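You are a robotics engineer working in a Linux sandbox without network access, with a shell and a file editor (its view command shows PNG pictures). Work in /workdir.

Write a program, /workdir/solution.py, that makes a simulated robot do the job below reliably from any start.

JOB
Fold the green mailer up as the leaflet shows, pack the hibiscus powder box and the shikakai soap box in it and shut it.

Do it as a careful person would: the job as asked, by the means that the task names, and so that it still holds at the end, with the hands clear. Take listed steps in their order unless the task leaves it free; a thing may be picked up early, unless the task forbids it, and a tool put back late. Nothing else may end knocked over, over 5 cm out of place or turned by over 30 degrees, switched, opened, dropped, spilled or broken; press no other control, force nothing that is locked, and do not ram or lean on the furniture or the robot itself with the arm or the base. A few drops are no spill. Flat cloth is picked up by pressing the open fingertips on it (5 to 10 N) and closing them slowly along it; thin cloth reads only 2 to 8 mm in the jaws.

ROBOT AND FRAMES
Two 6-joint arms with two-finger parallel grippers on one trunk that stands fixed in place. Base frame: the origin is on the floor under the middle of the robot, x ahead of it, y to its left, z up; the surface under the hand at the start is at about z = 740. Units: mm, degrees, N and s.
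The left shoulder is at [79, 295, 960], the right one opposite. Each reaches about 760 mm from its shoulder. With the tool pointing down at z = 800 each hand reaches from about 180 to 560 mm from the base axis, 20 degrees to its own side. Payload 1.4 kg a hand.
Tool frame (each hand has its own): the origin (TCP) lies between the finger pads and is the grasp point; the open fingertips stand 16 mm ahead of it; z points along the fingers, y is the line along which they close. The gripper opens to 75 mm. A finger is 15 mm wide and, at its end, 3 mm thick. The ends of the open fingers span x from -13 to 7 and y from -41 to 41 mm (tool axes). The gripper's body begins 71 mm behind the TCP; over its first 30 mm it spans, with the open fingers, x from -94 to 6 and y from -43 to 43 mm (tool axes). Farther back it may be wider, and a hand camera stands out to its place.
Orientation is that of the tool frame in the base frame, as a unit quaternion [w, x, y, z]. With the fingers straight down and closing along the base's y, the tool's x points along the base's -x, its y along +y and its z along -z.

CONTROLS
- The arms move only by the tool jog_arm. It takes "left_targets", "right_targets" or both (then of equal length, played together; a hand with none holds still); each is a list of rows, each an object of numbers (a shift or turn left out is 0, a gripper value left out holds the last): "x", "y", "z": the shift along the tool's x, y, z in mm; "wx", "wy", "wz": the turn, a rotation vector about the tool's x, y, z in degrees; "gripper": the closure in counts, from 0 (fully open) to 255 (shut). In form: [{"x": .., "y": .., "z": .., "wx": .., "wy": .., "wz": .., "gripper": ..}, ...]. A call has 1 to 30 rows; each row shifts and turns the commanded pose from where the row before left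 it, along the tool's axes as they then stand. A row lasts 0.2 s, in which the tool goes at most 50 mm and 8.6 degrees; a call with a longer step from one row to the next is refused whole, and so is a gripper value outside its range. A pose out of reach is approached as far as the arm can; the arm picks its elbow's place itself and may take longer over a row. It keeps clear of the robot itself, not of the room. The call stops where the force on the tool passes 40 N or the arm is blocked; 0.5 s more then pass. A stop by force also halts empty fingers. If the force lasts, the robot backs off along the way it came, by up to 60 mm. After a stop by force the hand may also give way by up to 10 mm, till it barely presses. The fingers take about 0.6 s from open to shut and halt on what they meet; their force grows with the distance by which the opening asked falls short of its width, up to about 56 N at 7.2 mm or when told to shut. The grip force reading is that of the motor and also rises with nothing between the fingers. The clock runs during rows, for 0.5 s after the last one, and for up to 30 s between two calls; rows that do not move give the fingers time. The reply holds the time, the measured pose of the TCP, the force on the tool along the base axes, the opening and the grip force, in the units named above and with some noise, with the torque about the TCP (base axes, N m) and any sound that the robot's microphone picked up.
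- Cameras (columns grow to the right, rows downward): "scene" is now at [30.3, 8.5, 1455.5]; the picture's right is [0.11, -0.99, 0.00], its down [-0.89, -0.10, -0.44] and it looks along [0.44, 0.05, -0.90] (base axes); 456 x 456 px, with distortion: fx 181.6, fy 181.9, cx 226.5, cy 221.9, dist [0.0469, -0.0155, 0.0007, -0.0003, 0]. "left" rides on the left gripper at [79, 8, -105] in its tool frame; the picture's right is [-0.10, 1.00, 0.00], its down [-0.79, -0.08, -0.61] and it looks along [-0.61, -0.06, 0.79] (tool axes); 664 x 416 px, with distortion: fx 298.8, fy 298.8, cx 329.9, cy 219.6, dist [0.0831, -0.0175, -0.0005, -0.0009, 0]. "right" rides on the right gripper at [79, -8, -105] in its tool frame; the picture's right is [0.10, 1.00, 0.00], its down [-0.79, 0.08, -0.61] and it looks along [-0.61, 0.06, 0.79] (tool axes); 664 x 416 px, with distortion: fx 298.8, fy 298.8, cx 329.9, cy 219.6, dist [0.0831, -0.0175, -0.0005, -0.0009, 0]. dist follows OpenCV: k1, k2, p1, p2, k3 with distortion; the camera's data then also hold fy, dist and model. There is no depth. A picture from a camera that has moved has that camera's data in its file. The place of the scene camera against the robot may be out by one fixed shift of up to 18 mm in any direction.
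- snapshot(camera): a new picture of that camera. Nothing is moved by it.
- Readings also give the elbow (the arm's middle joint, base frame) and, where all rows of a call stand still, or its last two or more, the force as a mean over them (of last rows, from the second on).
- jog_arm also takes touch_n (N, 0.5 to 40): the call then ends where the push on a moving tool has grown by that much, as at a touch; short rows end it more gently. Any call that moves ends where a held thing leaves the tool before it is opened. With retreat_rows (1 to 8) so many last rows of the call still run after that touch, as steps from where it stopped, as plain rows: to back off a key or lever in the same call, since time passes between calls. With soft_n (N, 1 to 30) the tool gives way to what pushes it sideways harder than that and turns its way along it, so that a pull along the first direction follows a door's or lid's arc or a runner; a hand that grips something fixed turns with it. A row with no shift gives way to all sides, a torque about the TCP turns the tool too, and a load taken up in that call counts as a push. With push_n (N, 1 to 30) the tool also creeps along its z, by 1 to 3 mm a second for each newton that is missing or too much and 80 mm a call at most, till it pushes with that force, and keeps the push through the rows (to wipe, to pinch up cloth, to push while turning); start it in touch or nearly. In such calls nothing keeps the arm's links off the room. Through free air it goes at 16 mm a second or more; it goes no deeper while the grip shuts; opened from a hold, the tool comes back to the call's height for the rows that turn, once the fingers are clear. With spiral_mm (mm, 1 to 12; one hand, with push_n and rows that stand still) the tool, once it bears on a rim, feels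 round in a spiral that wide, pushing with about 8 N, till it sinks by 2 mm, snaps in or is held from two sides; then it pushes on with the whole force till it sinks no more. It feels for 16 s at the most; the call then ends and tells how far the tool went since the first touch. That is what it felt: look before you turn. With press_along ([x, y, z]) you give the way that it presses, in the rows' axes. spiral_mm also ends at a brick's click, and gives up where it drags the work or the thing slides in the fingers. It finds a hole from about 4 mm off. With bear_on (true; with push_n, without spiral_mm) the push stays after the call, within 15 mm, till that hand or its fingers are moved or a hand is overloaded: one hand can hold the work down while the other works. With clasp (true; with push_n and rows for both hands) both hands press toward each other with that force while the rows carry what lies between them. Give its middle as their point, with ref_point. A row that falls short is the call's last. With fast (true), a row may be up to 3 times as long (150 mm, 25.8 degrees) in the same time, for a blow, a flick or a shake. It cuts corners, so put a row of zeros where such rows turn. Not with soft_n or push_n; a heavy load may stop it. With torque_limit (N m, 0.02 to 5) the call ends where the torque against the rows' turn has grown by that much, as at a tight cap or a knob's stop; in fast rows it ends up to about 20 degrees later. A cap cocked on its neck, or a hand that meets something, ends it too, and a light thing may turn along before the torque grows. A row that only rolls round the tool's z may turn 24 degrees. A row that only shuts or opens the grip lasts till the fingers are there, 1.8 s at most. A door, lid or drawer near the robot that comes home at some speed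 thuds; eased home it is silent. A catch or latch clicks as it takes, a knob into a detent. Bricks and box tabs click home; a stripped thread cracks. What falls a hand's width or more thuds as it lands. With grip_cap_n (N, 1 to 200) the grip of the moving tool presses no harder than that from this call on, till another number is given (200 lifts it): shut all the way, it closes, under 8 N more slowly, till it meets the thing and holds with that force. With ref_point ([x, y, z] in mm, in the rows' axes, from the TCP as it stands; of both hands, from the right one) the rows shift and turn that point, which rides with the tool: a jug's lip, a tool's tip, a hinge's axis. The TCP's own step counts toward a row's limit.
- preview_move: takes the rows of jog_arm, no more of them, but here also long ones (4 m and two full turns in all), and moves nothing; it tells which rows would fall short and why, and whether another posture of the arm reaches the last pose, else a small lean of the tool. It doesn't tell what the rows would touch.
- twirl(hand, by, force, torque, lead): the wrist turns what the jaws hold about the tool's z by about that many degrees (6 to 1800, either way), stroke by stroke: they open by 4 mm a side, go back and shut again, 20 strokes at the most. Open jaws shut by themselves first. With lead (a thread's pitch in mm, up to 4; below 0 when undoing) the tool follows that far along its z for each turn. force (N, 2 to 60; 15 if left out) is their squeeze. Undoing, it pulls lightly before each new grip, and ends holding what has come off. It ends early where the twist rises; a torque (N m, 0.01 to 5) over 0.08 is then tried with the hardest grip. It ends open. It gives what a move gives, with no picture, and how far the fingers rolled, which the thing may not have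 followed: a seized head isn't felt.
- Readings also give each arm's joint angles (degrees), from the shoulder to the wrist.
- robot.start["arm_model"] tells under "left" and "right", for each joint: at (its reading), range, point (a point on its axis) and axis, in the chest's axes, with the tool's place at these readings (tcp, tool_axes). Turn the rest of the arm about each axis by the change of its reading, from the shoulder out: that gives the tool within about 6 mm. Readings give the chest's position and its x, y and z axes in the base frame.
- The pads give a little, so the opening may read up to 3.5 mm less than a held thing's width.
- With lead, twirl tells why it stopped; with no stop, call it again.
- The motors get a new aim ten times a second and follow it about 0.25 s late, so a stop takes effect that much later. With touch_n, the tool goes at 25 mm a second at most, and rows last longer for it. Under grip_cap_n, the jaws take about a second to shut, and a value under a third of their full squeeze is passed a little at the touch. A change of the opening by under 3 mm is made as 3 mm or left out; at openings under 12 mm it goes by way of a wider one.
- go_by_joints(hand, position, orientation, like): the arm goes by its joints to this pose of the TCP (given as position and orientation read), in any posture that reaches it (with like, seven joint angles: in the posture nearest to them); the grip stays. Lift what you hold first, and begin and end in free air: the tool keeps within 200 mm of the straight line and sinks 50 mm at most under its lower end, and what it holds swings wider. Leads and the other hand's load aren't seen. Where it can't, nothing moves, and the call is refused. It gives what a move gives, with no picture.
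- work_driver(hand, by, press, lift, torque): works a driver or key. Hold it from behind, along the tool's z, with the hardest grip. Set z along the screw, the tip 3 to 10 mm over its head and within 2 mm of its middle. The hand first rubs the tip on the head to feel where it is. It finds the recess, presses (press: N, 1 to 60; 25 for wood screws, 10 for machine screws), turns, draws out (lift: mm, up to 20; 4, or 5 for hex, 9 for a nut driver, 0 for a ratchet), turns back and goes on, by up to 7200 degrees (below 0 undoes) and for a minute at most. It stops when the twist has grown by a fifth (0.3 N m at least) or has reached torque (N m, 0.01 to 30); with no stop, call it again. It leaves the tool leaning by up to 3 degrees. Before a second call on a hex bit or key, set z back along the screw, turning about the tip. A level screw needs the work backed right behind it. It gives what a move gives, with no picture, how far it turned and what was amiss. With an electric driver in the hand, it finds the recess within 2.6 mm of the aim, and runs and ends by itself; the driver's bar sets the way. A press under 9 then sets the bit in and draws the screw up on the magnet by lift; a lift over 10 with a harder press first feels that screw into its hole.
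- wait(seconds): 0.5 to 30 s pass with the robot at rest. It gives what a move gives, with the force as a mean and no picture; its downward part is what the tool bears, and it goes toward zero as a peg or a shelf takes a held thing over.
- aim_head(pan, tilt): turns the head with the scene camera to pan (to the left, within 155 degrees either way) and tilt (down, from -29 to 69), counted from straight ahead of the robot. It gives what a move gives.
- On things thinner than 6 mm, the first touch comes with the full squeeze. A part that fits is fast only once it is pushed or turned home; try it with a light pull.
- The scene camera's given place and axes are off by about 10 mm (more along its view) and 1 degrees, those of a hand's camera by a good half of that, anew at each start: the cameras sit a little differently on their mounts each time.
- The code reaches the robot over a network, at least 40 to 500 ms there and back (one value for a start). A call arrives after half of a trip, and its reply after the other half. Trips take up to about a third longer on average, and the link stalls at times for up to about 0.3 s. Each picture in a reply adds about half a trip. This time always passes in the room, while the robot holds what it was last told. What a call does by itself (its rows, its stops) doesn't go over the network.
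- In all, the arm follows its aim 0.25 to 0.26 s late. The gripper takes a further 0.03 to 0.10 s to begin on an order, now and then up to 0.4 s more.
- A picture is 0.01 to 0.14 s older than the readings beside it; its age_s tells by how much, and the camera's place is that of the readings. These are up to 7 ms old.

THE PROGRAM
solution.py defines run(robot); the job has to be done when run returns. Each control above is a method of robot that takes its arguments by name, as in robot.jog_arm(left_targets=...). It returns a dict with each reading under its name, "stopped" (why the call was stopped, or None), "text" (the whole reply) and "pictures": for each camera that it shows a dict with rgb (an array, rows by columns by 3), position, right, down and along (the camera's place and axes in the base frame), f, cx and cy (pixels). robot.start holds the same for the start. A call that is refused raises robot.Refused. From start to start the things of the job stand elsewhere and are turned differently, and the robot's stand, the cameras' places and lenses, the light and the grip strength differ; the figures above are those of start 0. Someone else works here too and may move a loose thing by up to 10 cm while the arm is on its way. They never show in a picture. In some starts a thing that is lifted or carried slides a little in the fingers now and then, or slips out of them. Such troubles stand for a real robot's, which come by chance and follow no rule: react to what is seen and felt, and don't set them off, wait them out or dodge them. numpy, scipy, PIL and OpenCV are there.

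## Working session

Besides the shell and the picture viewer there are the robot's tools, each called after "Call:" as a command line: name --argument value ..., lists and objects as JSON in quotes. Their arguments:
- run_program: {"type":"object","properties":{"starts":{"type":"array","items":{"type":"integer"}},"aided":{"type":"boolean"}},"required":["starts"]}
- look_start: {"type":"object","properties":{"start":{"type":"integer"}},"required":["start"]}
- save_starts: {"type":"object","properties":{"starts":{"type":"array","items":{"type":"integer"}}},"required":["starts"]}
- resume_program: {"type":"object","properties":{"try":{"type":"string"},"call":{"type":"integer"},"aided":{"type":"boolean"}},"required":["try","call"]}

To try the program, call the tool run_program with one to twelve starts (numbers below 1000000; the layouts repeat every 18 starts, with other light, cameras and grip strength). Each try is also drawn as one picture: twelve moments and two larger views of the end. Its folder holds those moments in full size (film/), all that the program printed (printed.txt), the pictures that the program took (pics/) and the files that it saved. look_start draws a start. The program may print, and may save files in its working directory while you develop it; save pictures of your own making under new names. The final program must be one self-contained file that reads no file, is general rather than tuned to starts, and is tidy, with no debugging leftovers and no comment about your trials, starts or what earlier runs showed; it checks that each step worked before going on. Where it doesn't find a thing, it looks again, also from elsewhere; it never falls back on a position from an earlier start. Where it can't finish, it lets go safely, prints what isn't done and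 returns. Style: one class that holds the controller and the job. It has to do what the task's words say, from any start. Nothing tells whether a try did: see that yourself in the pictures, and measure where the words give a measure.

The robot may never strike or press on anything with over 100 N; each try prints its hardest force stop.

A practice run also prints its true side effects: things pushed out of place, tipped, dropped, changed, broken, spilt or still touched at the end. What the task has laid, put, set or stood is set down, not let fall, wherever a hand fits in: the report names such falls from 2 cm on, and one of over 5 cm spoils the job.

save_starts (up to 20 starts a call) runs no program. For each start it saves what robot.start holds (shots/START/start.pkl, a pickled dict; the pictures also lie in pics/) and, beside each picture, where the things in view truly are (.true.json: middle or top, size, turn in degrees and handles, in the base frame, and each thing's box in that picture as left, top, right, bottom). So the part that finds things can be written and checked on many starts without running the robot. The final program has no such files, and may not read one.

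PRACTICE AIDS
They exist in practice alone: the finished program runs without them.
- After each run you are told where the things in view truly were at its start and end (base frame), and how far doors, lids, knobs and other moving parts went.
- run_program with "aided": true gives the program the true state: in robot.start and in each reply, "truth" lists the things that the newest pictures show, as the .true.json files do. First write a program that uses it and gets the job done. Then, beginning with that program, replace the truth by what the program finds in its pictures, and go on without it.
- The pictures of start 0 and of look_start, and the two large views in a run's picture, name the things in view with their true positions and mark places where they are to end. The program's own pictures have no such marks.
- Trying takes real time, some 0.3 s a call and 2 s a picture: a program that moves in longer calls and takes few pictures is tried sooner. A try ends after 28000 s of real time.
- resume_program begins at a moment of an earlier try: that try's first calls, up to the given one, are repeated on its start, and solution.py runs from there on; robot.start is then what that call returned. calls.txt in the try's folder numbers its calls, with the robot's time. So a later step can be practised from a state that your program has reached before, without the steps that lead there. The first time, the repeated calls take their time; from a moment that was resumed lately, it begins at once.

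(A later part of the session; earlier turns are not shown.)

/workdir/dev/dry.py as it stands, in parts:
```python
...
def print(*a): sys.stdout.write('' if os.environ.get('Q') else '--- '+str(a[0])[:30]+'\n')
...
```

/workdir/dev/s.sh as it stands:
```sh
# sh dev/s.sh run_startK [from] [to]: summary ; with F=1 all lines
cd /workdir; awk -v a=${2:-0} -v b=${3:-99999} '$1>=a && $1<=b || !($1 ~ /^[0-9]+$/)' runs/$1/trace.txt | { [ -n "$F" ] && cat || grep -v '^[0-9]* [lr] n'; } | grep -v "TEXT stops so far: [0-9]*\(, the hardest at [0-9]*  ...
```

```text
truly, parts that move: green mailer front wall turns from 90 (shut) to 0 (open) degrees: 0 at the start, 0 to 144.8 on the way, 89.2 at the end; green mailer left inner wall turns from 90 (shut) to 0 (open) degrees: 0 at the start, 0 to 113.1 on the way, 99.3 at the end; green mailer right front ear turns from 90 (shut) to 0 (open) degrees: -0 at the start, -19.1 to 161.9 on the way, 89.5 at the end; green mailer back wall turns from 90 (shut) to 0 (open) degrees: -0 at the start, -0 to 91.2 on the way, 91.2 at the end; green mailer left front ear turns from 90 (shut) to 0 (open) degrees: -0 at the start, -19.1 to 159.9 on the way, 89.5 at the end; green mailer right outer wall turns from 90 (shut) to 0 (open) degrees: -0 at the start, -0.1 to 90.6 on the way, 89.6 at the end; green mailer left outer wall turns from 90 (shut) to 0 (open) degrees: -0 at the start, -0.1 to 90.4 on the way, 89.6 at the end; green mailer left wall top turns from 90 (shut) to 0 (open) degrees: 0 at the start, -2.9 to 99.1 on the way, 79.9 at the end

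start 1029: the program ran to its end; ended at 2127 s after 933 calls; force stops 0; side effects: none; picture: runs/113_start1029/film.png
truly, at the start (base frame, mm): green mailer middle [320.0, -160.0, 741.0], turned -121.0 degrees; hibiscus powder box middle [612.0, -16.0, 749.0], turned -25.0 degrees; green mailer inside top [324.0, -162.0, 743.0], turned -121.0 degrees; shikakai soap box middle [559.0, 166.0, 749.0], turned 109.0 degrees; green mailer back wall middle [396.0, -205.0, 741.0], turned to -0.0 degrees (shut 90.0, open 0.0); green mailer lid middle [470.0, -250.0, 741.0], turned to -0.0 degrees (shut 90.0, open 0.0); green mailer right back ear middle [336.0, -303.0, 741.0], turned to 0.0 degrees (shut 90.0, open 0.0); green mailer right lid wing middle [416.0, -340.0, 741.0], turned to 0.0 degrees (shut 90.0, open 0.0); green mailer left back ear middle [453.0, -106.0, 741.0], turned to 0.0 degrees (shut 90.0, open 0.0); green mailer right outer wall middle [256.0, -268.0, 741.0], turned to -0.0 degrees (shut 90.0, open 0.0); green mailer left lid wing middle [524.0, -159.0, 741.0], turned to 0.0 degrees (shut 90.0, open 0.0); green mailer right wall top middle [238.0, -298.0, 741.0], turned to 0.0 degrees (shut 90.0, open 0.0); green mailer left outer wall middle [384.0, -53.0, 741.0], turned to -0.0 degrees (shut 90.0, open 0.0); green mailer tuck flap middle [541.0, -292.0, 741.0], turned to -0.0 degrees (shut 90.0, open 0.0); green mailer front wall middle [245.0, -115.0, 741.0], turned to 0.0 degrees (shut 90.0, open 0.0); green mailer right inner wall middle [221.0, -327.0, 741.0], turned to 0.0 degrees (shut 90.0, open 0.0)
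truly, at the end (base frame, mm): green mailer right wall top middle [470.0, -133.0, 805.0], turned to 80.7 degrees (shut 90.0, open 0.0); green mailer right front ear middle [439.0, -141.0, 772.0], turned to 89.5 degrees (shut 90.0, open 0.0); green mailer front wall middle [393.0, -59.0, 773.0], turned to 89.2 degrees (shut 90.0, open 0.0); green mailer right lid wing middle [468.0, -124.0, 779.0], turned to 92.6 degrees (shut 90.0, open 0.0); green mailer right outer wall middle [471.0, -137.0, 773.0], turned to 89.6 degrees (shut 90.0, open 0.0); green mailer tuck flap middle [396.0, -58.0, 772.0], turned to 88.4 degrees (shut 90.0, open 0.0); green mailer right inner wall middle [469.0, -130.0, 775.0], turned to 98.5 degrees (shut 90.0, open 0.0); green mailer left wall top middle [427.0, 42.0, 805.0], turned to 80.2 degrees (shut 90.0, open 0.0); green mailer lid middle [449.0, -46.0, 802.0], turned to 91.2 degrees (shut 90.0, open 0.0); green mailer left outer wall middle [426.0, 45.0, 773.0], turned to 89.6 degrees (shut 90.0, open 0.0); green mailer left inner wall middle [428.0, 38.0, 775.0], turned to 99.0 degrees (shut 90.0, open 0.0); green mailer left lid wing middle [430.0, 33.0, 779.0], turned to 94.2 degrees (shut 90.0, open 0.0); folded uniform shorts middle [-28.0, -492.0, 763.0], turned -135.0 degrees; uniform shorts middle [193.0, -619.0, 767.0], its own corners (two of the hem, then the upper outer ends) [[220.0, -641.0, 746.0], [230.0, -648.0, 753.0], [161.0, -671.0, 745.0], [114.0, -564.0, 747.0]], the middle of its top edge [79.0, -647.0, 749.0], 34% lying open; folded uniform shorts middle [-43.0, -489.0, 747.0], turned -136.0 degrees; washing tray middle [182.0, -628.0, 762.0], turned -135.0 degrees
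truly, parts that move: green mailer back wall turns from 90 (shut) to 0 (open) degrees: -0 at the start, -0.1 to 92.4 on the way, 91.2 at the end; green mailer lid turns from 90 (shut) to 0 (open) degrees: -0 at the start, -1.9 to 91.2 on the way, 91.2 at the end; green mailer right back ear turns from 90 (shut) to 0 (open) degrees: 0 at the start, -20.3 to 144.3 on the way, 89.5 at the end; green mailer right lid wing turns from 90 (shut) to 0 (open) degrees: 0 at the start, 0 to 154.9 on the way, 92.6 at the end; green mailer left back ear turns from 90 (shut) to 0 (open) degrees: 0 at the start, -20.3 to 147.4 on the way, 89.5 at the end; green mailer right outer wall turns from 90 (shut) to 0 (open) degrees: -0 at the start, -0.3 to 90.4 on the way, 89.6 at the end; green mailer left lid wing turns from 90 (shut) to 0 (open) degrees: 0 at the start, -1.8 to 157.3 on the way, 94.2 at the end; green mailer right wall top turns from 90 (shut) to 0 (open) degrees: 0 at the start, -2 to 99.2 on the way, 80.7 at the end

start 1030: the program ran to its end; ended at 2237 s after 962 calls; force stops 0; side effects: none; picture: runs/113_start1030/film.png
truly, at the start (base frame, mm): green mailer middle [387.0, -168.0, 741.0], turned 95.0 degrees; hibiscus powder box middle [606.0, 119.0, 749.0], turned 63.0 degrees; green mailer inside top [383.0, -168.0, 743.0], turned 95.0 degrees; shikakai soap box middle [569.0, -11.0, 749.0], turned 15.0 degrees; green mailer back wall middle [299.0, -175.0, 741.0], turned to -0.0 degrees (shut 90.0, open 0.0); green mailer lid middle [213.0, -182.0, 741.0], turned to -0.0 degrees (shut 90.0, open 0.0); green mailer left back ear middle [310.0, -289.0, 741.0], turned to 0.0 degrees (shut 90.0, open 0.0); green mailer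 right back ear middle [292.0, -60.0, 741.0], turned to 0.0 degrees (shut 90.0, open 0.0); green mailer left lid wing middle [222.0, -287.0, 741.0], turned to 0.0 degrees (shut 90.0, open 0.0); green mailer right lid wing middle [205.0, -77.0, 741.0], turned to 0.0 degrees (shut 90.0, open 0.0); green mailer left outer wall middle [397.0, -292.0, 741.0], turned to -0.0 degrees (shut 90.0, open 0.0); green mailer right outer wall middle [377.0, -43.0, 741.0], turned to -0.0 degrees (shut 90.0, open 0.0); green mailer left wall top middle [400.0, -327.0, 741.0], turned to 0.0 degrees (shut 90.0, open 0.0); green mailer front wall middle [475.0, -161.0, 741.0], turned to 0.0 degrees (shut 90.0, open 0.0); green mailer right wall top middle [374.0, -8.0, 741.0], turned to 0.0 degrees (shut 90.0, open 0.0); green mailer left inner wall middle [403.0, -361.0, 741.0], turned to 0.0 degrees (shut 90.0, open 0.0)
truly, at the end (base frame, mm): green mailer right wall top middle [437.0, -64.0, 805.0], turned to 80.8 degrees (shut 90.0, open 0.0); green mailer left front ear middle [461.0, 118.0, 772.0], turned to 89.5 degrees (shut 90.0, open 0.0); green mailer left wall top middle [491.0, 108.0, 805.0], turned to 82.3 degrees (shut 90.0, open 0.0); green mailer right outer wall middle [436.0, -67.0, 773.0], turned to 89.6 degrees (shut 90.0, open 0.0); green mailer front wall middle [410.0, 40.0, 773.0], turned to 89.2 degrees (shut 90.0, open 0.0); green mailer right inner wall middle [438.0, -60.0, 775.0], turned to 98.4 degrees (shut 90.0, open 0.0); green mailer right lid wing middle [440.0, -56.0, 779.0], turned to 90.8 degrees (shut 90.0, open 0.0); green mailer tuck flap middle [413.0, 39.0, 772.0], turned to 88.4 degrees (shut 90.0, open 0.0); green mailer left lid wing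 middle [490.0, 100.0, 779.0], turned to 91.3 degrees (shut 90.0, open 0.0); green mailer left outer wall middle [492.0, 111.0, 773.0], turned to 89.6 degrees (shut 90.0, open 0.0); green mailer left inner wall middle [490.0, 105.0, 774.0], turned to 97.0 degrees (shut 90.0, open 0.0); green mailer lid middle [464.0, 22.0, 802.0], turned to 91.2 degrees (shut 90.0, open 0.0); folded uniform shorts middle [-28.0, -492.0, 763.0], turned -135.0 degrees; folded uniform shorts middle [-43.0, -489.0, 747.0], turned -136.0 degrees; uniform shorts middle [176.0, -636.0, 767.0], its own corners (two of the hem, then the upper outer ends) [[205.0, -654.0, 746.0], [216.0, -660.0, 753.0], [151.0, -691.0, 745.0], [91.0, -590.0, 747.0]], the middle of its top edge [66.0, -677.0, 749.0], 34% lying open
truly, parts that move: green mailer back wall turns from 90 (shut) to 0 (open) degrees: -0 at the start, -0.1 to 92 on the way, 91.2 at the end; green mailer lid turns from 90 (shut) to 0 (open) degrees: -0 at the start, -1.8 to 91.2 on the way, 91.2 at the end; green mailer left back ear turns from 90 (shut) to 0 (open) degrees: 0 at the start, -17.7 to 145.7 on the way, 89.5 at the end; green mailer right back ear turns from 90 (shut) to 0 (open) degrees: 0 at the start, -17.7 to 144 on the way, 89.5 at the end; green mailer left lid wing turns from 90 (shut) to 0 (open) degrees: 0 at the start, -3.1 to 152.9 on the way, 91.3 at the end; green mailer right lid wing turns from 90 (shut) to 0 (open) degrees: 0 at the start, 0 to 154.1 on the way, 90.8 at the end; green mailer left outer wall turns from 90 (shut) to 0 (open) degrees: -0 at the start, -0.1 to 90.4 on the way, 89.6 at the end; green mailer right outer wall turns from 90 (shut) to 0 (open) degrees: -0 at the start, -2.1 to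 90.5 on the way, 89.6 at the end

start 1031: the program ran to its end; ended at 2802 s after 1229 calls; force stops 0; side effects: none; picture: runs/113_start1031/film.png
truly, at the start (base frame, mm): green mailer middle [382.0, -173.0, 741.0], turned 140.0 degrees; hibiscus powder box middle [564.0, 13.0, 749.0], turned 111.0 degrees; green mailer inside top [379.0, -177.0, 743.0], turned 140.0 degrees; shikakai soap box middle [405.0, 106.0, 749.0], turned -162.0 degrees; green mailer back wall middle [325.0, -241.0, 741.0], turned to -0.0 degrees (shut 90.0, open 0.0); green mailer lid middle [270.0, -307.0, 741.0], turned to -0.0 degrees (shut 90.0, open 0.0); green mailer right back ear middle [238.0, -166.0, 741.0], turned to 0.0 degrees (shut 90.0, open 0.0); green mailer right lid wing middle [189.0, -240.0, 741.0], turned to 0.0 degrees (shut 90.0, open 0.0); green mailer left back ear middle [415.0, -314.0, 741.0], turned to 0.0 degrees (shut 90.0, open 0.0); green mailer right front ear middle [349.0, -33.0, 741.0], turned to -0.0 degrees (shut 90.0, open 0.0); green mailer left lid wing middle [351.0, -375.0, 741.0], turned to 0.0 degrees (shut 90.0, open 0.0); green mailer tuck flap middle [217.0, -371.0, 741.0], turned to -0.0 degrees (shut 90.0, open 0.0); green mailer right outer wall middle [286.0, -93.0, 741.0], turned to -0.0 degrees (shut 90.0, open 0.0); green mailer right inner wall middle [233.0, -49.0, 741.0], turned to 0.0 degrees (shut 90.0, open 0.0); green mailer left outer wall middle [478.0, -254.0, 741.0], turned to -0.0 degrees (shut 90.0, open 0.0); green mailer right wall top middle [259.0, -71.0, 741.0], turned to 0.0 degrees (shut 90.0, open 0.0)
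truly, at the end (base frame, mm): green mailer middle [438.0, -64.0, 741.0], turned -68.0 degrees; green mailer right wall top middle [471.0, -148.0, 805.0], turned to 79.3 degrees (shut 90.0, open 0.0); green mailer front wall middle [385.0, -85.0, 773.0], turned to 89.2 degrees (shut 90.0, open 0.0); green mailer tuck flap middle [388.0, -84.0, 772.0], turned to 88.4 degrees (shut 90.0, open 0.0); green mailer right lid wing middle [469.0, -139.0, 779.0], turned to 92.7 degrees (shut 90.0, open 0.0); green mailer right inner wall middle [470.0, -144.0, 775.0], turned to 99.9 degrees (shut 90.0, open 0.0); green mailer right outer wall middle [472.0, -151.0, 773.0], turned to 89.7 degrees (shut 90.0, open 0.0); green mailer lid middle [438.0, -64.0, 802.0], turned to 91.2 degrees (shut 90.0, open 0.0); green mailer left wall top middle [405.0, 20.0, 805.0], turned to 81.2 degrees (shut 90.0, open 0.0); green mailer left outer wall middle [404.0, 23.0, 773.0], turned to 89.6 degrees (shut 90.0, open 0.0); green mailer left inner wall middle [406.0, 16.0, 775.0], turned to 98.1 degrees (shut 90.0, open 0.0); green mailer left lid wing middle [409.0, 11.0, 779.0], turned to 93.7 degrees (shut 90.0, open 0.0); mailer leaflet middle [590.0, -424.0, 873.0], turned -135.0 degrees; green mailer back wall middle [490.0, -44.0, 773.0], turned to 91.2 degrees (shut 90.0, open 0.0)
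truly, parts that move: green mailer back wall turns from 90 (shut) to 0 (open) degrees: -0 at the start, -0.1 to 92.2 on the way, 91.2 at the end; green mailer lid turns from 90 (shut) to 0 (open) degrees: -0 at the start, -1.6 to 91.2 on the way, 91.2 at the end; green mailer right back ear turns from 90 (shut) to 0 (open) degrees: 0 at the start, -14.6 to 144.7 on the way, 89.5 at the end; green mailer right lid wing turns from 90 (shut) to 0 (open) degrees: 0 at the start, 0 to 155.3 on the way, 92.7 at the end; green mailer left back ear turns from 90 (shut) to 0 (open) degrees: 0 at the start, -14.6 to 143.7 on the way, 89.5 at the end; green mailer right front ear turns from 90 (shut) to 0 (open) degrees: -0 at the start, -25.3 to 168.8 on the way, 89.5 at the end; green mailer left lid wing turns from 90 (shut) to 0 (open) degrees: 0 at the start, -2.1 to 156.6 on the way, 93.7 at the end; green mailer tuck flap turns from 90 (shut) to 0 (open) degrees: -0 at the start, -0 to 139.6 on the way, 88.4 at the end

start 1032: the program ran to its end; ended at 2095 s after 927 calls; force stops 0; side effects: none; picture: runs/113_start1032/film.png
truly, at the start (base frame, mm): green mailer middle [433.0, -152.0, 741.0], turned 119.0 degrees; hibiscus powder box middle [472.0, 302.0, 749.0], turned 44.0 degrees; green mailer inside top [429.0, -154.0, 743.0], turned 119.0 degrees; shikakai soap box middle [348.0, 223.0, 749.0], turned -91.0 degrees; green mailer right inner wall middle [338.0, 18.0, 741.0], turned to 0.0 degrees (shut 90.0, open 0.0); green mailer right wall top middle [355.0, -12.0, 741.0], turned to 0.0 degrees (shut 90.0, open 0.0); green mailer right back ear middle [301.0, -93.0, 741.0], turned to 0.0 degrees (shut 90.0, open 0.0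); green mailer right lid wing middle [229.0, -145.0, 741.0], turned to 0.0 degrees (shut 90.0, open 0.0); green mailer right outer wall middle [372.0, -43.0, 741.0], turned to -0.0 degrees (shut 90.0, open 0.0); green mailer right front ear middle [453.0, -9.0, 741.0], turned to -0.0 degrees (shut 90.0, open 0.0); green mailer back wall middle [355.0, -195.0, 741.0], turned to -0.0 degrees (shut 90.0, open 0.0); green mailer lid middle [280.0, -237.0, 741.0], turned to -0.0 degrees (shut 90.0, open 0.0); green mailer tuck flap middle [208.0, -277.0, 741.0], turned to -0.0 degrees (shut 90.0, open 0.0); green mailer front wall middle [509.0, -109.0, 741.0], turned to 0.0 degrees (shut 90.0, open 0.0); green mailer left lid wing middle [331.0, -329.0, 741.0], turned to 0.0 degrees (shut 90.0, open 0.0); green mailer left back ear middle [412.0, -295.0, 741.0], turned to 0.0 degrees (shut 90.0, open 0.0)
truly, at the end (base frame, mm): green mailer middle [468.0, 42.0, 741.0], turned -62.0 degrees; green mailer left wall top middle [425.0, 121.0, 805.0], turned to 80.7 degrees (shut 90.0, open 0.0); green mailer left outer wall middle [424.0, 124.0, 773.0], turned to 89.6 degrees (shut 90.0, open 0.0); green mailer left inner wall middle [427.0, 118.0, 775.0], turned to 98.6 degrees (shut 90.0, open 0.0); green mailer left lid wing middle [431.0, 113.0, 779.0], turned to 93.0 degrees (shut 90.0, open 0.0); green mailer lid middle [468.0, 42.0, 802.0], turned to 91.2 degrees (shut 90.0, open 0.0); green mailer front wall middle [418.0, 15.0, 773.0], turned to 89.2 degrees (shut 90.0, open 0.0); green mailer tuck flap middle [421.0, 16.0, 772.0], turned to 88.4 degrees (shut 90.0, open 0.0); green mailer right wall top middle [511.0, -38.0, 805.0], turned to 81.2 degrees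 (shut 90.0, open 0.0); green mailer back wall middle [517.0, 68.0, 773.0], turned to 91.2 degrees (shut 90.0, open 0.0); folded uniform shorts middle [378.0, -617.0, 763.0], turned -90.0 degrees
truly, parts that move: green mailer right inner wall turns from 90 (shut) to 0 (open) degrees: 0 at the start, 0 to 107.8 on the way, 98.1 at the end; green mailer right wall top turns from 90 (shut) to 0 (open) degrees: 0 at the start, -2.7 to 98.7 on the way, 81.2 at the end; green mailer right back ear turns from 90 (shut) to 0 (open) degrees: 0 at the start, -19.7 to 144.3 on the way, 89.5 at the end; green mailer right lid wing turns from 90 (shut) to 0 (open) degrees: 0 at the start, 0 to 154.2 on the way, 91.7 at the end; green mailer right outer wall turns from 90 (shut) to 0 (open) degrees: -0 at the start, -0.1 to 90.4 on the way, 89.6 at the end; green mailer right front ear turns from 90 (shut) to 0 (open) degrees: -0 at the start, -21.2 to 160.9 on the way, 89.5 at the end; green mailer back wall turns from 90 (shut) to 0 (open) degrees: -0 at the start, -0.1 to 92.4 on the way, 91.2 at the end; green mailer lid turns from 90 (shut) to 0 (open) degrees: -0 at the start, -3.3 to 91.2 on the way, 91.2 at the end

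start 1033: the program ran to its end; ended at 2598 s after 1098 calls; force stops 1, the hardest at 40 N; side effects: none; picture: runs/113_start1033/film.png
truly, at the start (base frame, mm): green mailer middle [287.0, -96.0, 741.0], turned -145.0 degrees; hibiscus powder box middle [584.0, -135.0, 749.0], turned 93.0 degrees; green mailer inside top [289.0, -99.0, 743.0], turned -145.0 degrees; shikakai soap box middle [493.0, 98.0, 749.0], turned -2.0 degrees; green mailer left front ear middle [331.0, 41.0, 741.0], turned to -0.0 degrees (shut 90.0, open 0.0); green mailer front wall middle [236.0, -24.0, 741.0], turned to 0.0 degrees (shut 90.0, open 0.0); green mailer left outer wall middle [389.0, -24.0, 741.0], turned to -0.0 degrees (shut 90.0, open 0.0); green mailer left wall top middle [417.0, -4.0, 741.0], turned to 0.0 degrees (shut 90.0, open 0.0); green mailer left inner wall middle [445.0, 16.0, 741.0], turned to 0.0 degrees (shut 90.0, open 0.0); green mailer back wall middle [337.0, -168.0, 741.0], turned to -0.0 degrees (shut 90.0, open 0.0); green mailer right back ear middle [243.0, -233.0, 741.0], turned to 0.0 degrees (shut 90.0, open 0.0); green mailer right outer wall middle [184.0, -168.0, 741.0], turned to -0.0 degrees (shut 90.0, open 0.0); green mailer right lid wing middle [301.0, -299.0, 741.0], turned to 0.0 degrees (shut 90.0, open 0.0); green mailer lid middle [387.0, -239.0, 741.0], turned to -0.0 degrees (shut 90.0, open 0.0); green mailer left back ear middle [431.0, -101.0, 741.0], turned to 0.0 degrees (shut 90.0, open 0.0); green mailer left lid wing middle [473.0, -178.0, 741.0], turned to 0.0 degrees (shut 90.0, open 0.0)
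truly, at the end (base frame, mm): green mailer middle [443.0, 39.0, 741.0], turned -112.0 degrees; green mailer left front ear middle [447.0, 135.0, 772.0], turned to 89.5 degrees (shut 90.0, open 0.0); green mailer left wall top middle [476.0, 123.0, 805.0], turned to 81.1 degrees (shut 90.0, open 0.0); green mailer right wall top middle [409.0, -45.0, 805.0], turned to 80.5 degrees (shut 90.0, open 0.0); green mailer front wall middle [390.0, 60.0, 773.0], turned to 89.2 degrees (shut 90.0, open 0.0); green mailer tuck flap middle [393.0, 59.0, 772.0], turned to 88.3 degrees (shut 90.0, open 0.0); green mailer left lid wing middle [474.0, 114.0, 779.0], turned to 92.9 degrees (shut 90.0, open 0.0); green mailer left outer wall middle [478.0, 126.0, 773.0], turned to 89.6 degrees (shut 90.0, open 0.0); green mailer left inner wall middle [475.0, 119.0, 775.0], turned to 98.1 degrees (shut 90.0, open 0.0); green mailer right outer wall middle [408.0, -48.0, 773.0], turned to 89.6 degrees (shut 90.0, open 0.0); green mailer right inner wall middle [411.0, -41.0, 775.0], turned to 98.7 degrees (shut 90.0, open 0.0); green mailer lid middle [443.0, 39.0, 802.0], turned to 91.3 degrees (shut 90.0, open 0.0); green mailer right lid wing middle [413.0, -37.0, 779.0], turned to 90.8 degrees (shut 90.0, open 0.0); mailer leaflet middle [598.0, -427.0, 873.0], turned -134.0 degrees; uniform shorts middle [122.0, -619.0, 767.0], its own corners (two of the hem, then the upper outer ends) [[149.0, -641.0, 746.0], [159.0, -648.0, 753.0], [91.0, -671.0, 745.0], [43.0, -564.0, 747.0]], the middle of its top edge [8.0, -647.0, 749.0], 34% lying open
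truly, parts that move: green mailer left front ear turns from 90 (shut) to 0 (open) degrees: -0 at the start, -26.3 to 157.2 on the way, 89.5 at the end; green mailer front wall turns from 90 (shut) to 0 (open) degrees: 0 at the start, 0 to 147.4 on the way, 89.2 at the end; green mailer left outer wall turns from 90 (shut) to 0 (open) degrees: -0 at the start, -0.1 to 90.4 on the way, 89.6 at the end; green mailer left wall top turns from 90 (shut) to 0 (open) degrees: 0 at the start, -3 to 99.1 on the way, 81.1 at the end; green mailer left inner wall turns from 90 (shut) to 0 (open) degrees: 0 at the start, -0.1 to 105.5 on the way, 98.1 at the end; green mailer back wall turns from 90 (shut) to 0 (open) degrees: -0 at the start, -0.4 to 92.4 on the way, 91.1 at the end; green mailer right back ear turns from 90 (shut) to 0 (open) degrees: 0 at the start, -16.3 to 142.7 on the way, 89.5 at the end; green mailer right outer wall turns from 90 (shut) to 0 (open) degrees: -0 at the start, -0.1 to 90.5 on the way, 89.6 at the end

start 1034: the program ran to its end; ended at 2105 s after 936 calls; force stops 0; side effects: none; picture: runs/113_start1034/film.png
truly, at the start (base frame, mm): green mailer middle [321.0, -131.0, 741.0], turned -169.0 degrees; hibiscus powder box middle [611.0, 100.0, 749.0], turned -8.0 degrees; green mailer inside top [321.0, -135.0, 743.0], turned -169.0 degrees; shikakai soap box middle [449.0, 91.0, 749.0], turned -59.0 degrees; green mailer back wall middle [337.0, -218.0, 741.0], turned to -0.0 degrees (shut 90.0, open 0.0); green mailer left back ear middle [450.0, -194.0, 741.0], turned to 0.0 degrees (shut 90.0, open 0.0); green mailer lid middle [354.0, -302.0, 741.0], turned to -0.0 degrees (shut 90.0, open 0.0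); green mailer left outer wall middle [443.0, -107.0, 741.0], turned to -0.0 degrees (shut 90.0, open 0.0); green mailer left lid wing middle [457.0, -282.0, 741.0], turned to 0.0 degrees (shut 90.0, open 0.0); green mailer left wall top middle [477.0, -100.0, 741.0], turned to 0.0 degrees (shut 90.0, open 0.0); green mailer right back ear middle [224.0, -238.0, 741.0], turned to 0.0 degrees (shut 90.0, open 0.0); green mailer front wall middle [304.0, -45.0, 741.0], turned to 0.0 degrees (shut 90.0, open 0.0); green mailer right lid wing middle [251.0, -323.0, 741.0], turned to 0.0 degrees (shut 90.0, open 0.0); green mailer left inner wall middle [511.0, -94.0, 741.0], turned to 0.0 degrees (shut 90.0, open 0.0); green mailer right outer wall middle [198.0, -155.0, 741.0], turned to -0.0 degrees (shut 90.0, open 0.0); green mailer left front ear middle [417.0, -24.0, 741.0], turned to -0.0 degrees (shut 90.0, open 0.0)
truly, at the end (base frame, mm): green mailer right wall top middle [390.0, -100.0, 805.0], turned to 83.0 degrees (shut 90.0, open 0.0); green mailer right outer wall middle [388.0, -103.0, 773.0], turned to 89.6 degrees (shut 90.0, open 0.0); green mailer right inner wall middle [392.0, -96.0, 774.0], turned to 96.3 degrees (shut 90.0, open 0.0); green mailer right lid wing middle [395.0, -92.0, 779.0], turned to 91.6 degrees (shut 90.0, open 0.0); green mailer left wall top middle [472.0, 61.0, 805.0], turned to 82.8 degrees (shut 90.0, open 0.0); green mailer lid middle [431.0, -20.0, 802.0], turned to 91.2 degrees (shut 90.0, open 0.0); green mailer front wall middle [380.0, 6.0, 773.0], turned to 89.2 degrees (shut 90.0, open 0.0); green mailer tuck flap middle [383.0, 5.0, 772.0], turned to 88.4 degrees (shut 90.0, open 0.0); mailer leaflet middle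 [540.0, -481.0, 873.0], turned -131.0 degrees; green mailer left lid wing middle [469.0, 52.0, 779.0], turned to 92.8 degrees (shut 90.0, open 0.0); green mailer left outer wall middle [474.0, 64.0, 773.0], turned to 89.6 degrees (shut 90.0, open 0.0); green mailer left inner wall middle [471.0, 57.0, 774.0], turned to 96.5 degrees (shut 90.0, open 0.0); green mailer back wall middle [481.0, -45.0, 773.0], turned to 91.2 degrees (shut 90.0, open 0.0); uniform shorts middle [122.0, -619.0, 767.0], its own corners (two of the hem, then the upper outer ends) [[149.0, -641.0, 746.0], [159.0, -648.0, 753.0], [91.0, -671.0, 745.0], [43.0, -564.0, 747.0]], the middle of its top edge [8.0, -647.0, 749.0], 34% lying open
truly, parts that move: green mailer back wall turns from 90 (shut) to 0 (open) degrees: -0 at the start, -0.1 to 92.4 on the way, 91.2 at the end; green mailer left back ear turns from 90 (shut) to 0 (open) degrees: 0 at the start, -18.7 to 149.2 on the way, 89.5 at the end; green mailer lid turns from 90 (shut) to 0 (open) degrees: -0 at the start, -1.7 to 91.2 on the way, 91.2 at the end; green mailer left outer wall turns from 90 (shut) to 0 (open) degrees: -0 at the start, -0.1 to 90.4 on the way, 89.6 at the end; green mailer left lid wing turns from 90 (shut) to 0 (open) degrees: 0 at the start, -5.7 to 155.2 on the way, 92.8 at the end; green mailer left wall top turns from 90 (shut) to 0 (open) degrees: 0 at the start, -3.2 to 99.2 on the way, 82.8 at the end; green mailer right back ear turns from 90 (shut) to 0 (open) degrees: 0 at the start, -18.7 to 147.2 on the way, 89.5 at the end; green mailer front wall turns from 90 (shut) to 0 (open) degrees: 0 at the start, 0 to 144.4 on the way, 89.2 at the end

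start 1035: the program ran to its end; ended at 1990 s after 859 calls; force stops 0; side effects: none; picture: runs/113_start1035/film.png
truly, at the start (base frame, mm): green mailer middle [365.0, -117.0, 741.0], turned -73.0 degrees; hibiscus powder box middle [602.0, 274.0, 749.0], turned -70.0 degrees; green mailer inside top [369.0, -116.0, 743.0], turned -73.0 degrees; shikakai soap box middle [567.0, 148.0, 749.0], turned 17.0 degrees; green mailer front wall middle [281.0, -143.0, 741.0], turned to 0.0 degrees (shut 90.0, open 0.0); green mailer left inner wall middle [307.0, 69.0, 741.0], turned to 0.0 degrees (shut 90.0, open 0.0); green mailer left wall top middle [318.0, 36.0, 741.0], turned to 0.0 degrees (shut 90.0, open 0.0); green mailer left front ear middle [248.0, -33.0, 741.0], turned to -0.0 degrees (shut 90.0, open 0.0); green mailer right front ear middle [316.0, -252.0, 741.0], turned to -0.0 degrees (shut 90.0, open 0.0); green mailer left outer wall middle [328.0, 3.0, 741.0], turned to -0.0 degrees (shut 90.0, open 0.0); green mailer right outer wall middle [402.0, -236.0, 741.0], turned to -0.0 degrees (shut 90.0, open 0.0); green mailer back wall middle [449.0, -91.0, 741.0], turned to -0.0 degrees (shut 90.0, open 0.0); green mailer left back ear middle [414.0, 19.0, 741.0], turned to 0.0 degrees (shut 90.0, open 0.0); green mailer right wall top middle [412.0, -270.0, 741.0], turned to 0.0 degrees (shut 90.0, open 0.0); green mailer right back ear middle [482.0, -201.0, 741.0], turned to 0.0 degrees (shut 90.0, open 0.0); green mailer right inner wall middle [422.0, -302.0, 741.0], turned to 0.0 degrees (shut 90.0, open 0.0)
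truly, at the end (base frame, mm): green mailer right wall top middle [434.0, -49.0, 805.0], turned to 81.2 degrees (shut 90.0, open 0.0); green mailer left wall top middle [500.0, 119.0, 805.0], turned to 80.8 degrees (shut 90.0, open 0.0); green mailer front wall middle [414.0, 56.0, 773.0], turned to 89.2 degrees (shut 90.0, open 0.0); green mailer tuck flap middle [417.0, 54.0, 772.0], turned to 88.4 degrees (shut 90.0, open 0.0); green mailer right outer wall middle [433.0, -52.0, 773.0], turned to 89.6 degrees (shut 90.0, open 0.0); green mailer right inner wall middle [436.0, -46.0, 775.0], turned to 98.1 degrees (shut 90.0, open 0.0); green mailer left lid wing middle [497.0, 111.0, 779.0], turned to 90.4 degrees (shut 90.0, open 0.0); green mailer right lid wing middle [438.0, -41.0, 779.0], turned to 92.9 degrees (shut 90.0, open 0.0); green mailer left outer wall middle [501.0, 122.0, 773.0], turned to 89.6 degrees (shut 90.0, open 0.0); green mailer left inner wall middle [498.0, 115.0, 775.0], turned to 98.4 degrees (shut 90.0, open 0.0); green mailer lid middle [467.0, 35.0, 802.0], turned to 91.2 degrees (shut 90.0, open 0.0); folded uniform shorts middle [378.0, -617.0, 763.0], turned -90.0 degrees
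truly, parts that move: green mailer front wall turns from 90 (shut) to 0 (open) degrees: 0 at the start, 0 to 144.7 on the way, 89.2 at the end; green mailer left inner wall turns from 90 (shut) to 0 (open) degrees: 0 at the start, -0.1 to 107.3 on the way, 98.4 at the end; green mailer left wall top turns from 90 (shut) to 0 (open) degrees: 0 at the start, -2.5 to 99.3 on the way, 80.8 at the end; green mailer left front ear turns from 90 (shut) to 0 (open) degrees: -0 at the start, -18.7 to 158.3 on the way, 89.5 at the end; green mailer right front ear turns from 90 (shut) to 0 (open) degrees: -0 at the start, -18.7 to 163.7 on the way, 89.5 at the end; green mailer left outer wall turns from 90 (shut) to 0 (open) degrees: -0 at the start, -0.7 to 90.4 on the way, 89.6 at the end; green mailer right outer wall turns from 90 (shut) to 0 (open) degrees: -0 at the start, -0.1 to 90.5 on the way, 89.6 at the end; green mailer back wall turns from 90 (shut) to 0 (open) degrees: -0 at the start, -0.1 to 92.4 on the way, 91.2 at the end

start 1036: the program ran to its end; ended at 2220 s after 833 calls; force stops 0; side effects: none; picture: runs/113_start1036/film.png
truly, at the start (base frame, mm): green mailer middle [458.0, -79.0, 741.0], turned -144.0 degrees; hibiscus powder box middle [381.0, 93.0, 749.0], turned 30.0 degrees; green mailer inside top [460.0, -82.0, 743.0], turned -144.0 degrees; shikakai soap box middle [479.0, 154.0, 749.0], turned 81.0 degrees; green mailer right wall top middle [329.0, -173.0, 741.0], turned to 0.0 degrees (shut 90.0, open 0.0); green mailer right front ear middle [314.0, -76.0, 741.0], turned to -0.0 degrees (shut 90.0, open 0.0); green mailer right outer wall middle [357.0, -152.0, 741.0], turned to -0.0 degrees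 (shut 90.0, open 0.0); green mailer right inner wall middle [301.0, -193.0, 741.0], turned to 0.0 degrees (shut 90.0, open 0.0); green mailer front wall middle [406.0, -8.0, 741.0], turned to 0.0 degrees (shut 90.0, open 0.0); green mailer right back ear middle [416.0, -216.0, 741.0], turned to 0.0 degrees (shut 90.0, open 0.0); green mailer left front ear middle [500.0, 59.0, 741.0], turned to -0.0 degrees (shut 90.0, open 0.0); green mailer back wall middle [510.0, -150.0, 741.0], turned to -0.0 degrees (shut 90.0, open 0.0); green mailer right lid wing middle [476.0, -282.0, 741.0], turned to 0.0 degrees (shut 90.0, open 0.0); green mailer left outer wall middle [559.0, -5.0, 741.0], turned to -0.0 degrees (shut 90.0, open 0.0); green mailer left wall top middle [587.0, 15.0, 741.0], turned to 0.0 degrees (shut 90.0, open 0.0); green mailer lid middle [561.0, -220.0, 741.0], turned to -0.0 degrees (shut 90.0, open 0.0)
truly, at the end (base frame, mm): green mailer middle [441.0, 4.0, 741.0], turned -110.0 degrees; green mailer right wall top middle [410.0, -81.0, 805.0], turned to 80.4 degrees (shut 90.0, open 0.0); green mailer right outer wall middle [409.0, -84.0, 773.0], turned to 89.6 degrees (shut 90.0, open 0.0); green mailer right inner wall middle [412.0, -78.0, 775.0], turned to 98.9 degrees (shut 90.0, open 0.0); green mailer right lid wing middle [414.0, -73.0, 779.0], turned to 93.0 degrees (shut 90.0, open 0.0); green mailer left wall top middle [471.0, 89.0, 805.0], turned to 81.1 degrees (shut 90.0, open 0.0); green mailer front wall middle [387.0, 23.0, 773.0], turned to 89.3 degrees (shut 90.0, open 0.0); green mailer left outer wall middle [472.0, 92.0, 773.0], turned to 89.6 degrees (shut 90.0, open 0.0); green mailer tuck flap middle [390.0, 22.0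, 772.0], turned to 88.3 degrees (shut 90.0, open 0.0); green mailer left lid wing middle [469.0, 79.0, 779.0], turned to 93.4 degrees (shut 90.0, open 0.0); green mailer left inner wall middle [470.0, 85.0, 775.0], turned to 98.2 degrees (shut 90.0, open 0.0); green mailer lid middle [441.0, 3.0, 802.0], turned to 91.3 degrees (shut 90.0, open 0.0); folded uniform shorts middle [378.0, -617.0, 763.0], turned -90.0 degrees
truly, parts that move: green mailer right wall top turns from 90 (shut) to 0 (open) degrees: 0 at the start, -2.5 to 94.3 on the way, 80.4 at the end; green mailer right front ear turns from 90 (shut) to 0 (open) degrees: -0 at the start, -8.8 to 157.5 on the way, 89.5 at the end; green mailer right outer wall turns from 90 (shut) to 0 (open) degrees: -0 at the start, -0.2 to 90.5 on the way, 89.6 at the end; green mailer right inner wall turns from 90 (shut) to 0 (open) degrees: 0 at the start, 0 to 106.1 on the way, 98.9 at the end; green mailer front wall turns from 90 (shut) to 0 (open) degrees: 0 at the start, 0 to 145.4 on the way, 89.3 at the end; green mailer right back ear turns from 90 (shut) to 0 (open) degrees: 0 at the start, -13.5 to 147.1 on the way, 89.5 at the end; green mailer left front ear turns from 90 (shut) to 0 (open) degrees: -0 at the start, -20.7 to 157.6 on the way, 89.5 at the end; green mailer back wall turns from 90 (shut) to 0 (open) degrees: -0 at the start, -0.1 to 92.4 on the way, 91.1 at the end

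start 1037: the program ran to its end; ended at 2212 s after 853 calls; force stops 0; side effects: none; picture: runs/113_start1037/film.png
truly, at the start (base frame, mm): green mailer middle [461.0, -266.0, 741.0], turned 95.0 degrees; hibiscus powder box middle [598.0, 135.0, 749.0], turned -169.0 degrees; green mailer inside top [457.0, -267.0, 743.0], turned 95.0 degrees; shikakai soap box middle [588.0, -36.0, 749.0], turned -136.0 degrees; green mailer back wall middle [373.0, -274.0, 741.0], turned to -0.0 degrees (shut 90.0, open 0.0); green mailer left back ear middle [384.0, -388.0, 741.0], turned to 0.0 degrees (shut 90.0, open 0.0); green mailer lid middle [287.0, -281.0, 741.0], turned to -0.0 degrees (shut 90.0, open 0.0); green mailer left lid wing middle [295.0, -386.0, 741.0], turned to 0.0 degrees (shut 90.0, open 0.0); green mailer left outer wall middle [471.0, -391.0, 741.0], turned to -0.0 degrees (shut 90.0, open 0.0); green mailer tuck flap middle [204.0, -287.0, 741.0], turned to 0.0 degrees (shut 90.0, open 0.0); green mailer left wall top middle [474.0, -426.0, 741.0], turned to 0.0 degrees (shut 90.0, open 0.0); green mailer right back ear middle [365.0, -159.0, 741.0], turned to 0.0 degrees (shut 90.0, open 0.0); green mailer right lid wing middle [278.0, -176.0, 741.0], turned to 0.0 degrees (shut 90.0, open 0.0); green mailer left inner wall middle [476.0, -460.0, 741.0], turned to 0.0 degrees (shut 90.0, open 0.0); green mailer right outer wall middle [450.0, -142.0, 741.0], turned to -0.0 degrees (shut 90.0, open 0.0); green mailer front wall middle [548.0, -259.0, 741.0], turned to 0.0 degrees (shut 90.0, open 0.0)
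truly, at the end (base frame, mm): green mailer middle [440.0, -62.0, 741.0], turned -70.0 degrees; green mailer right front ear middle [441.0, -157.0, 772.0], turned to 89.5 degrees (shut 90.0, open 0.0); green mailer right wall top middle [471.0, -146.0, 805.0], turned to 81.3 degrees (shut 90.0, open 0.0); green mailer front wall middle [386.0, -82.0, 773.0], turned to 89.2 degrees (shut 90.0, open 0.0); green mailer tuck flap middle [389.0, -81.0, 772.0], turned to 88.4 degrees (shut 90.0, open 0.0); green mailer right lid wing middle [469.0, -137.0, 779.0], turned to 93.0 degrees (shut 90.0, open 0.0); green mailer right inner wall middle [470.0, -143.0, 775.0], turned to 98.0 degrees (shut 90.0, open 0.0); green mailer right outer wall middle [472.0, -149.0, 773.0], turned to 89.6 degrees (shut 90.0, open 0.0); green mailer lid middle [440.0, -62.0, 802.0], turned to 91.2 degrees (shut 90.0, open 0.0); folded uniform shorts middle [43.0, -492.0, 763.0], turned -135.0 degrees; green mailer left wall top middle [408.0, 23.0, 805.0], turned to 80.9 degrees (shut 90.0, open 0.0); folded uniform shorts middle [27.0, -489.0, 747.0], turned -136.0 degrees; green mailer left outer wall middle [407.0, 26.0, 773.0], turned to 89.6 degrees (shut 90.0, open 0.0); green mailer left inner wall middle [409.0, 19.0, 775.0], turned to 98.3 degrees (shut 90.0, open 0.0); green mailer left lid wing middle [412.0, 15.0, 779.0], turned to 92.3 degrees (shut 90.0, open 0.0); uniform shorts middle [263.0, -630.0, 767.0], its own corners (two of the hem, then the upper outer ends) [[290.0, -652.0, 746.0], [301.0, -659.0, 753.0], [232.0, -683.0, 745.0], [183.0, -576.0, 747.0]], the middle of its top edge [150.0, -660.0, 749.0], 34% lying open
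truly, parts that move: green mailer back wall turns from 90 (shut) to 0 (open) degrees: -0 at the start, -0.1 to 92.4 on the way, 91.2 at the end; green mailer left back ear turns from 90 (shut) to 0 (open) degrees: 0 at the start, -20.1 to 144.7 on the way, 89.5 at the end; green mailer lid turns from 90 (shut) to 0 (open) degrees: -0 at the start, -1.5 to 91.2 on the way, 91.2 at the end; green mailer left lid wing turns from 90 (shut) to 0 (open) degrees: 0 at the start, -3.2 to 154.4 on the way, 92.3 at the end; green mailer left outer wall turns from 90 (shut) to 0 (open) degrees: -0 at the start, -0.1 to 90.4 on the way, 89.6 at the end; green mailer tuck flap turns from 90 (shut) to 0 (open) degrees: 0 at the start, 0 to 137.8 on the way, 88.4 at the end; green mailer left wall top turns from 90 (shut) to 0 (open) degrees: 0 at the start, -3.5 to 99.3 on the way, 80.9 at the end; green mailer right back ear turns from 90 (shut) to 0 (open) degrees: 0 at the start, -20.1 to 147.8 on the way, 89.5 at the end
```

```bash
cd /workdir; cat runs/113_*/printed.txt | head; ls runs/113_start1026/film; cat > /tmp/ends.py <<'E'
import sys,glob,os,cv2,numpy as np
tiles=[]
for d in sorted(glob.glob(f'runs/{sys.argv[1]}_*')):
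    fs=sorted(glob.glob(f'{d}/pics/*_scene.png'),key=lambda f:int(os.path.basename(f).split('_')[0]))
    row=[]
    for f in (fs[-2],sorted(glob.glob(d+'/film/*.png'))[11]):
        im=cv2.imread(f); h=im.shape[0]; c=im[int(h*.3):int(h*.65),int(h*.33):int(h*.68)]
        c=cv2.resize(c,(240,240),interpolation=cv2.INTER_CUBIC); c=np.uint8(np.clip(c*(110/c.mean()),0,255)); row.append(c)
    t=np.hstack(row); cv2.putText(t,d[-4:],(5,18),0,0.6,(0,255,255),2); tiles.append(t)
while len(tiles)%3: tiles.append(0*tiles[0])
cv2.imwrite('/tmp/m.png',np.vstack([np.hstack(tiles[i:i+3]) for i in range(0,len(tiles),3)]))
E
python3 /tmp/ends.py 113
```

```text
00_0s.png
01_104s.png
02_356s.png
03_567s.png
04_830s.png
05_1236s.png
06_1451s.png
07_1541s.png
08_1601s.png
09_1769s.png
10_2022s.png
11_2135s.png
```

View /tmp/m.png

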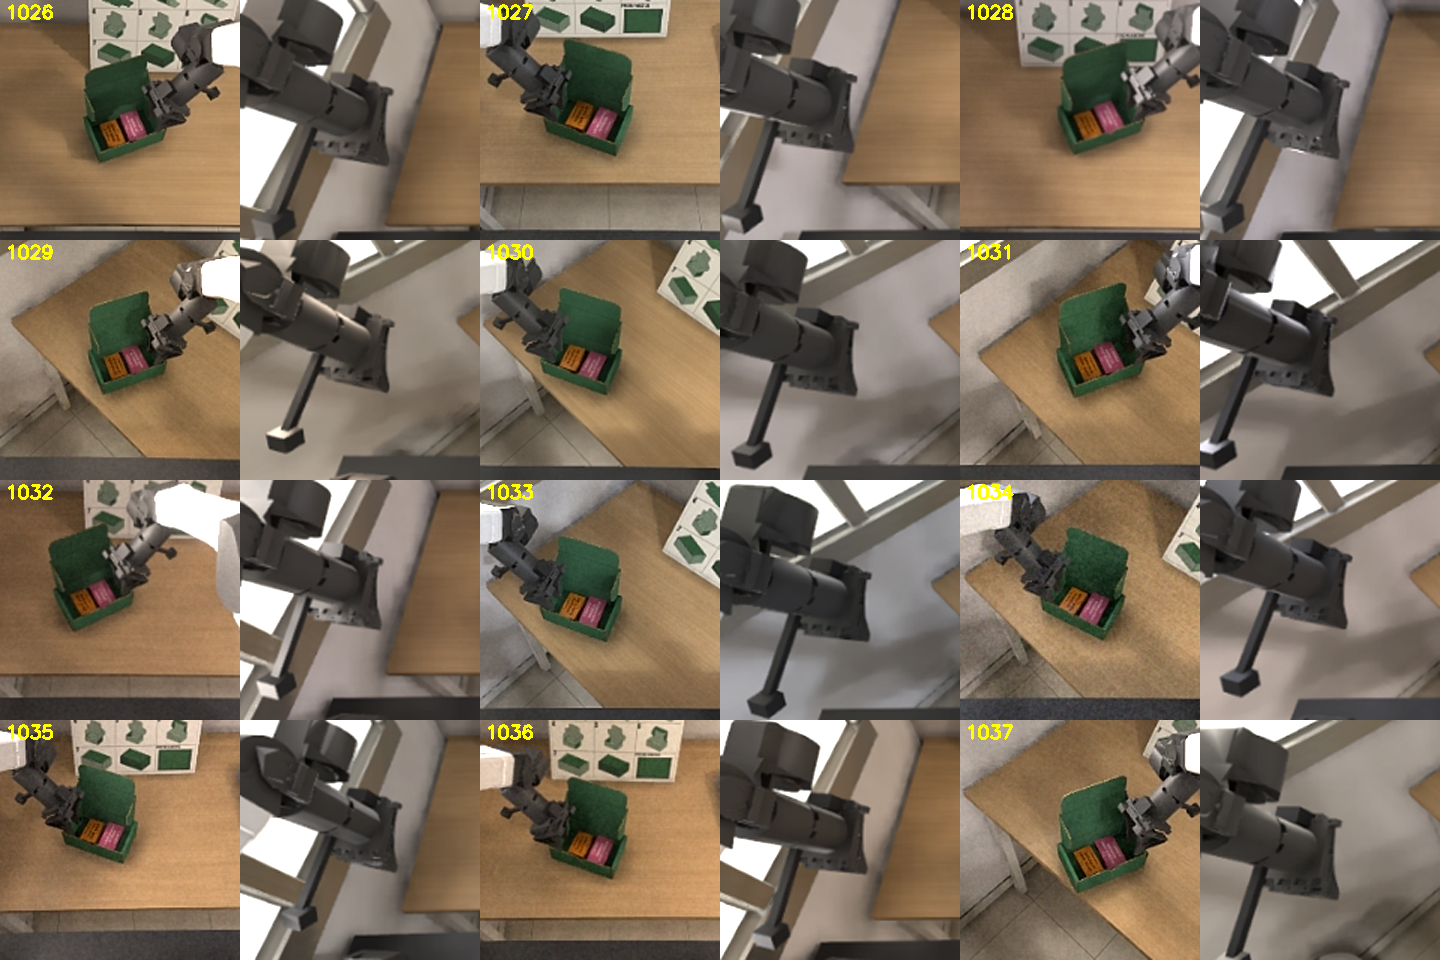

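```bash
cd /workdir; python3 -c "
import cv2;print(cv2.imread('runs/113_start1026/film/11_2135s.png').shape)"; sed -i 's/c=im\[int(h\*.3):int(h\*.65),int(h\*.33):int(h\*.68)\]/w=im.shape[1]; c=im[int(h*.3):int(h*.65),w\/\/2-int(h*.175):w\/\/2+int(h*.175)]/' /tmp/ends.py; python3 /tmp/ends.py 113; grep -v "jog_arm$\|snapshot$\|wait$\|go_by_joints$" runs/113_start1033/calls.txt runs/112_start1015/calls.txt runs/112_start1014/calls.txt | head; cat dev/q.sh; grep -n "stopped\|SETBACK" dev/devwrap.py | head
```

```text
(400, 640, 3)
runs/113_start1033/calls.txt:3 9.2 s aim_head
runs/112_start1015/calls.txt:3 8.7 s aim_head
runs/112_start1014/calls.txt:3 8.7 s aim_head
cd /workdir; for d in runs/$1_start*; do r=$(basename $d); echo "== $r"; sh dev/s.sh $r | grep -E "SETBACK|TEXT|SAVE the|CRASH|Trace|END|> put|draw_box" | grep -v "TEXT stopped" | sed -e 's/SAVE the //; s/ is not.*//; s/ are not.*//; s/; the commanded.*//; s/ powder box//; s/ soap box//; s/(the readings.*//' | cut -c1-110 | tr '\n' ';'; echo; done
43:                s.log(o,s.off(),' '.join(f'{sh(n)}={a}' for n,a in s.mirrored(ch).items()),'CLICK'*('heard: click' in r['text']),r['stopped'] or '')
76:        except Setback as e: s.log('SETBACK',e); raise
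78:        if s.script is None and not c: s.log('SETBACK',trouble)
```

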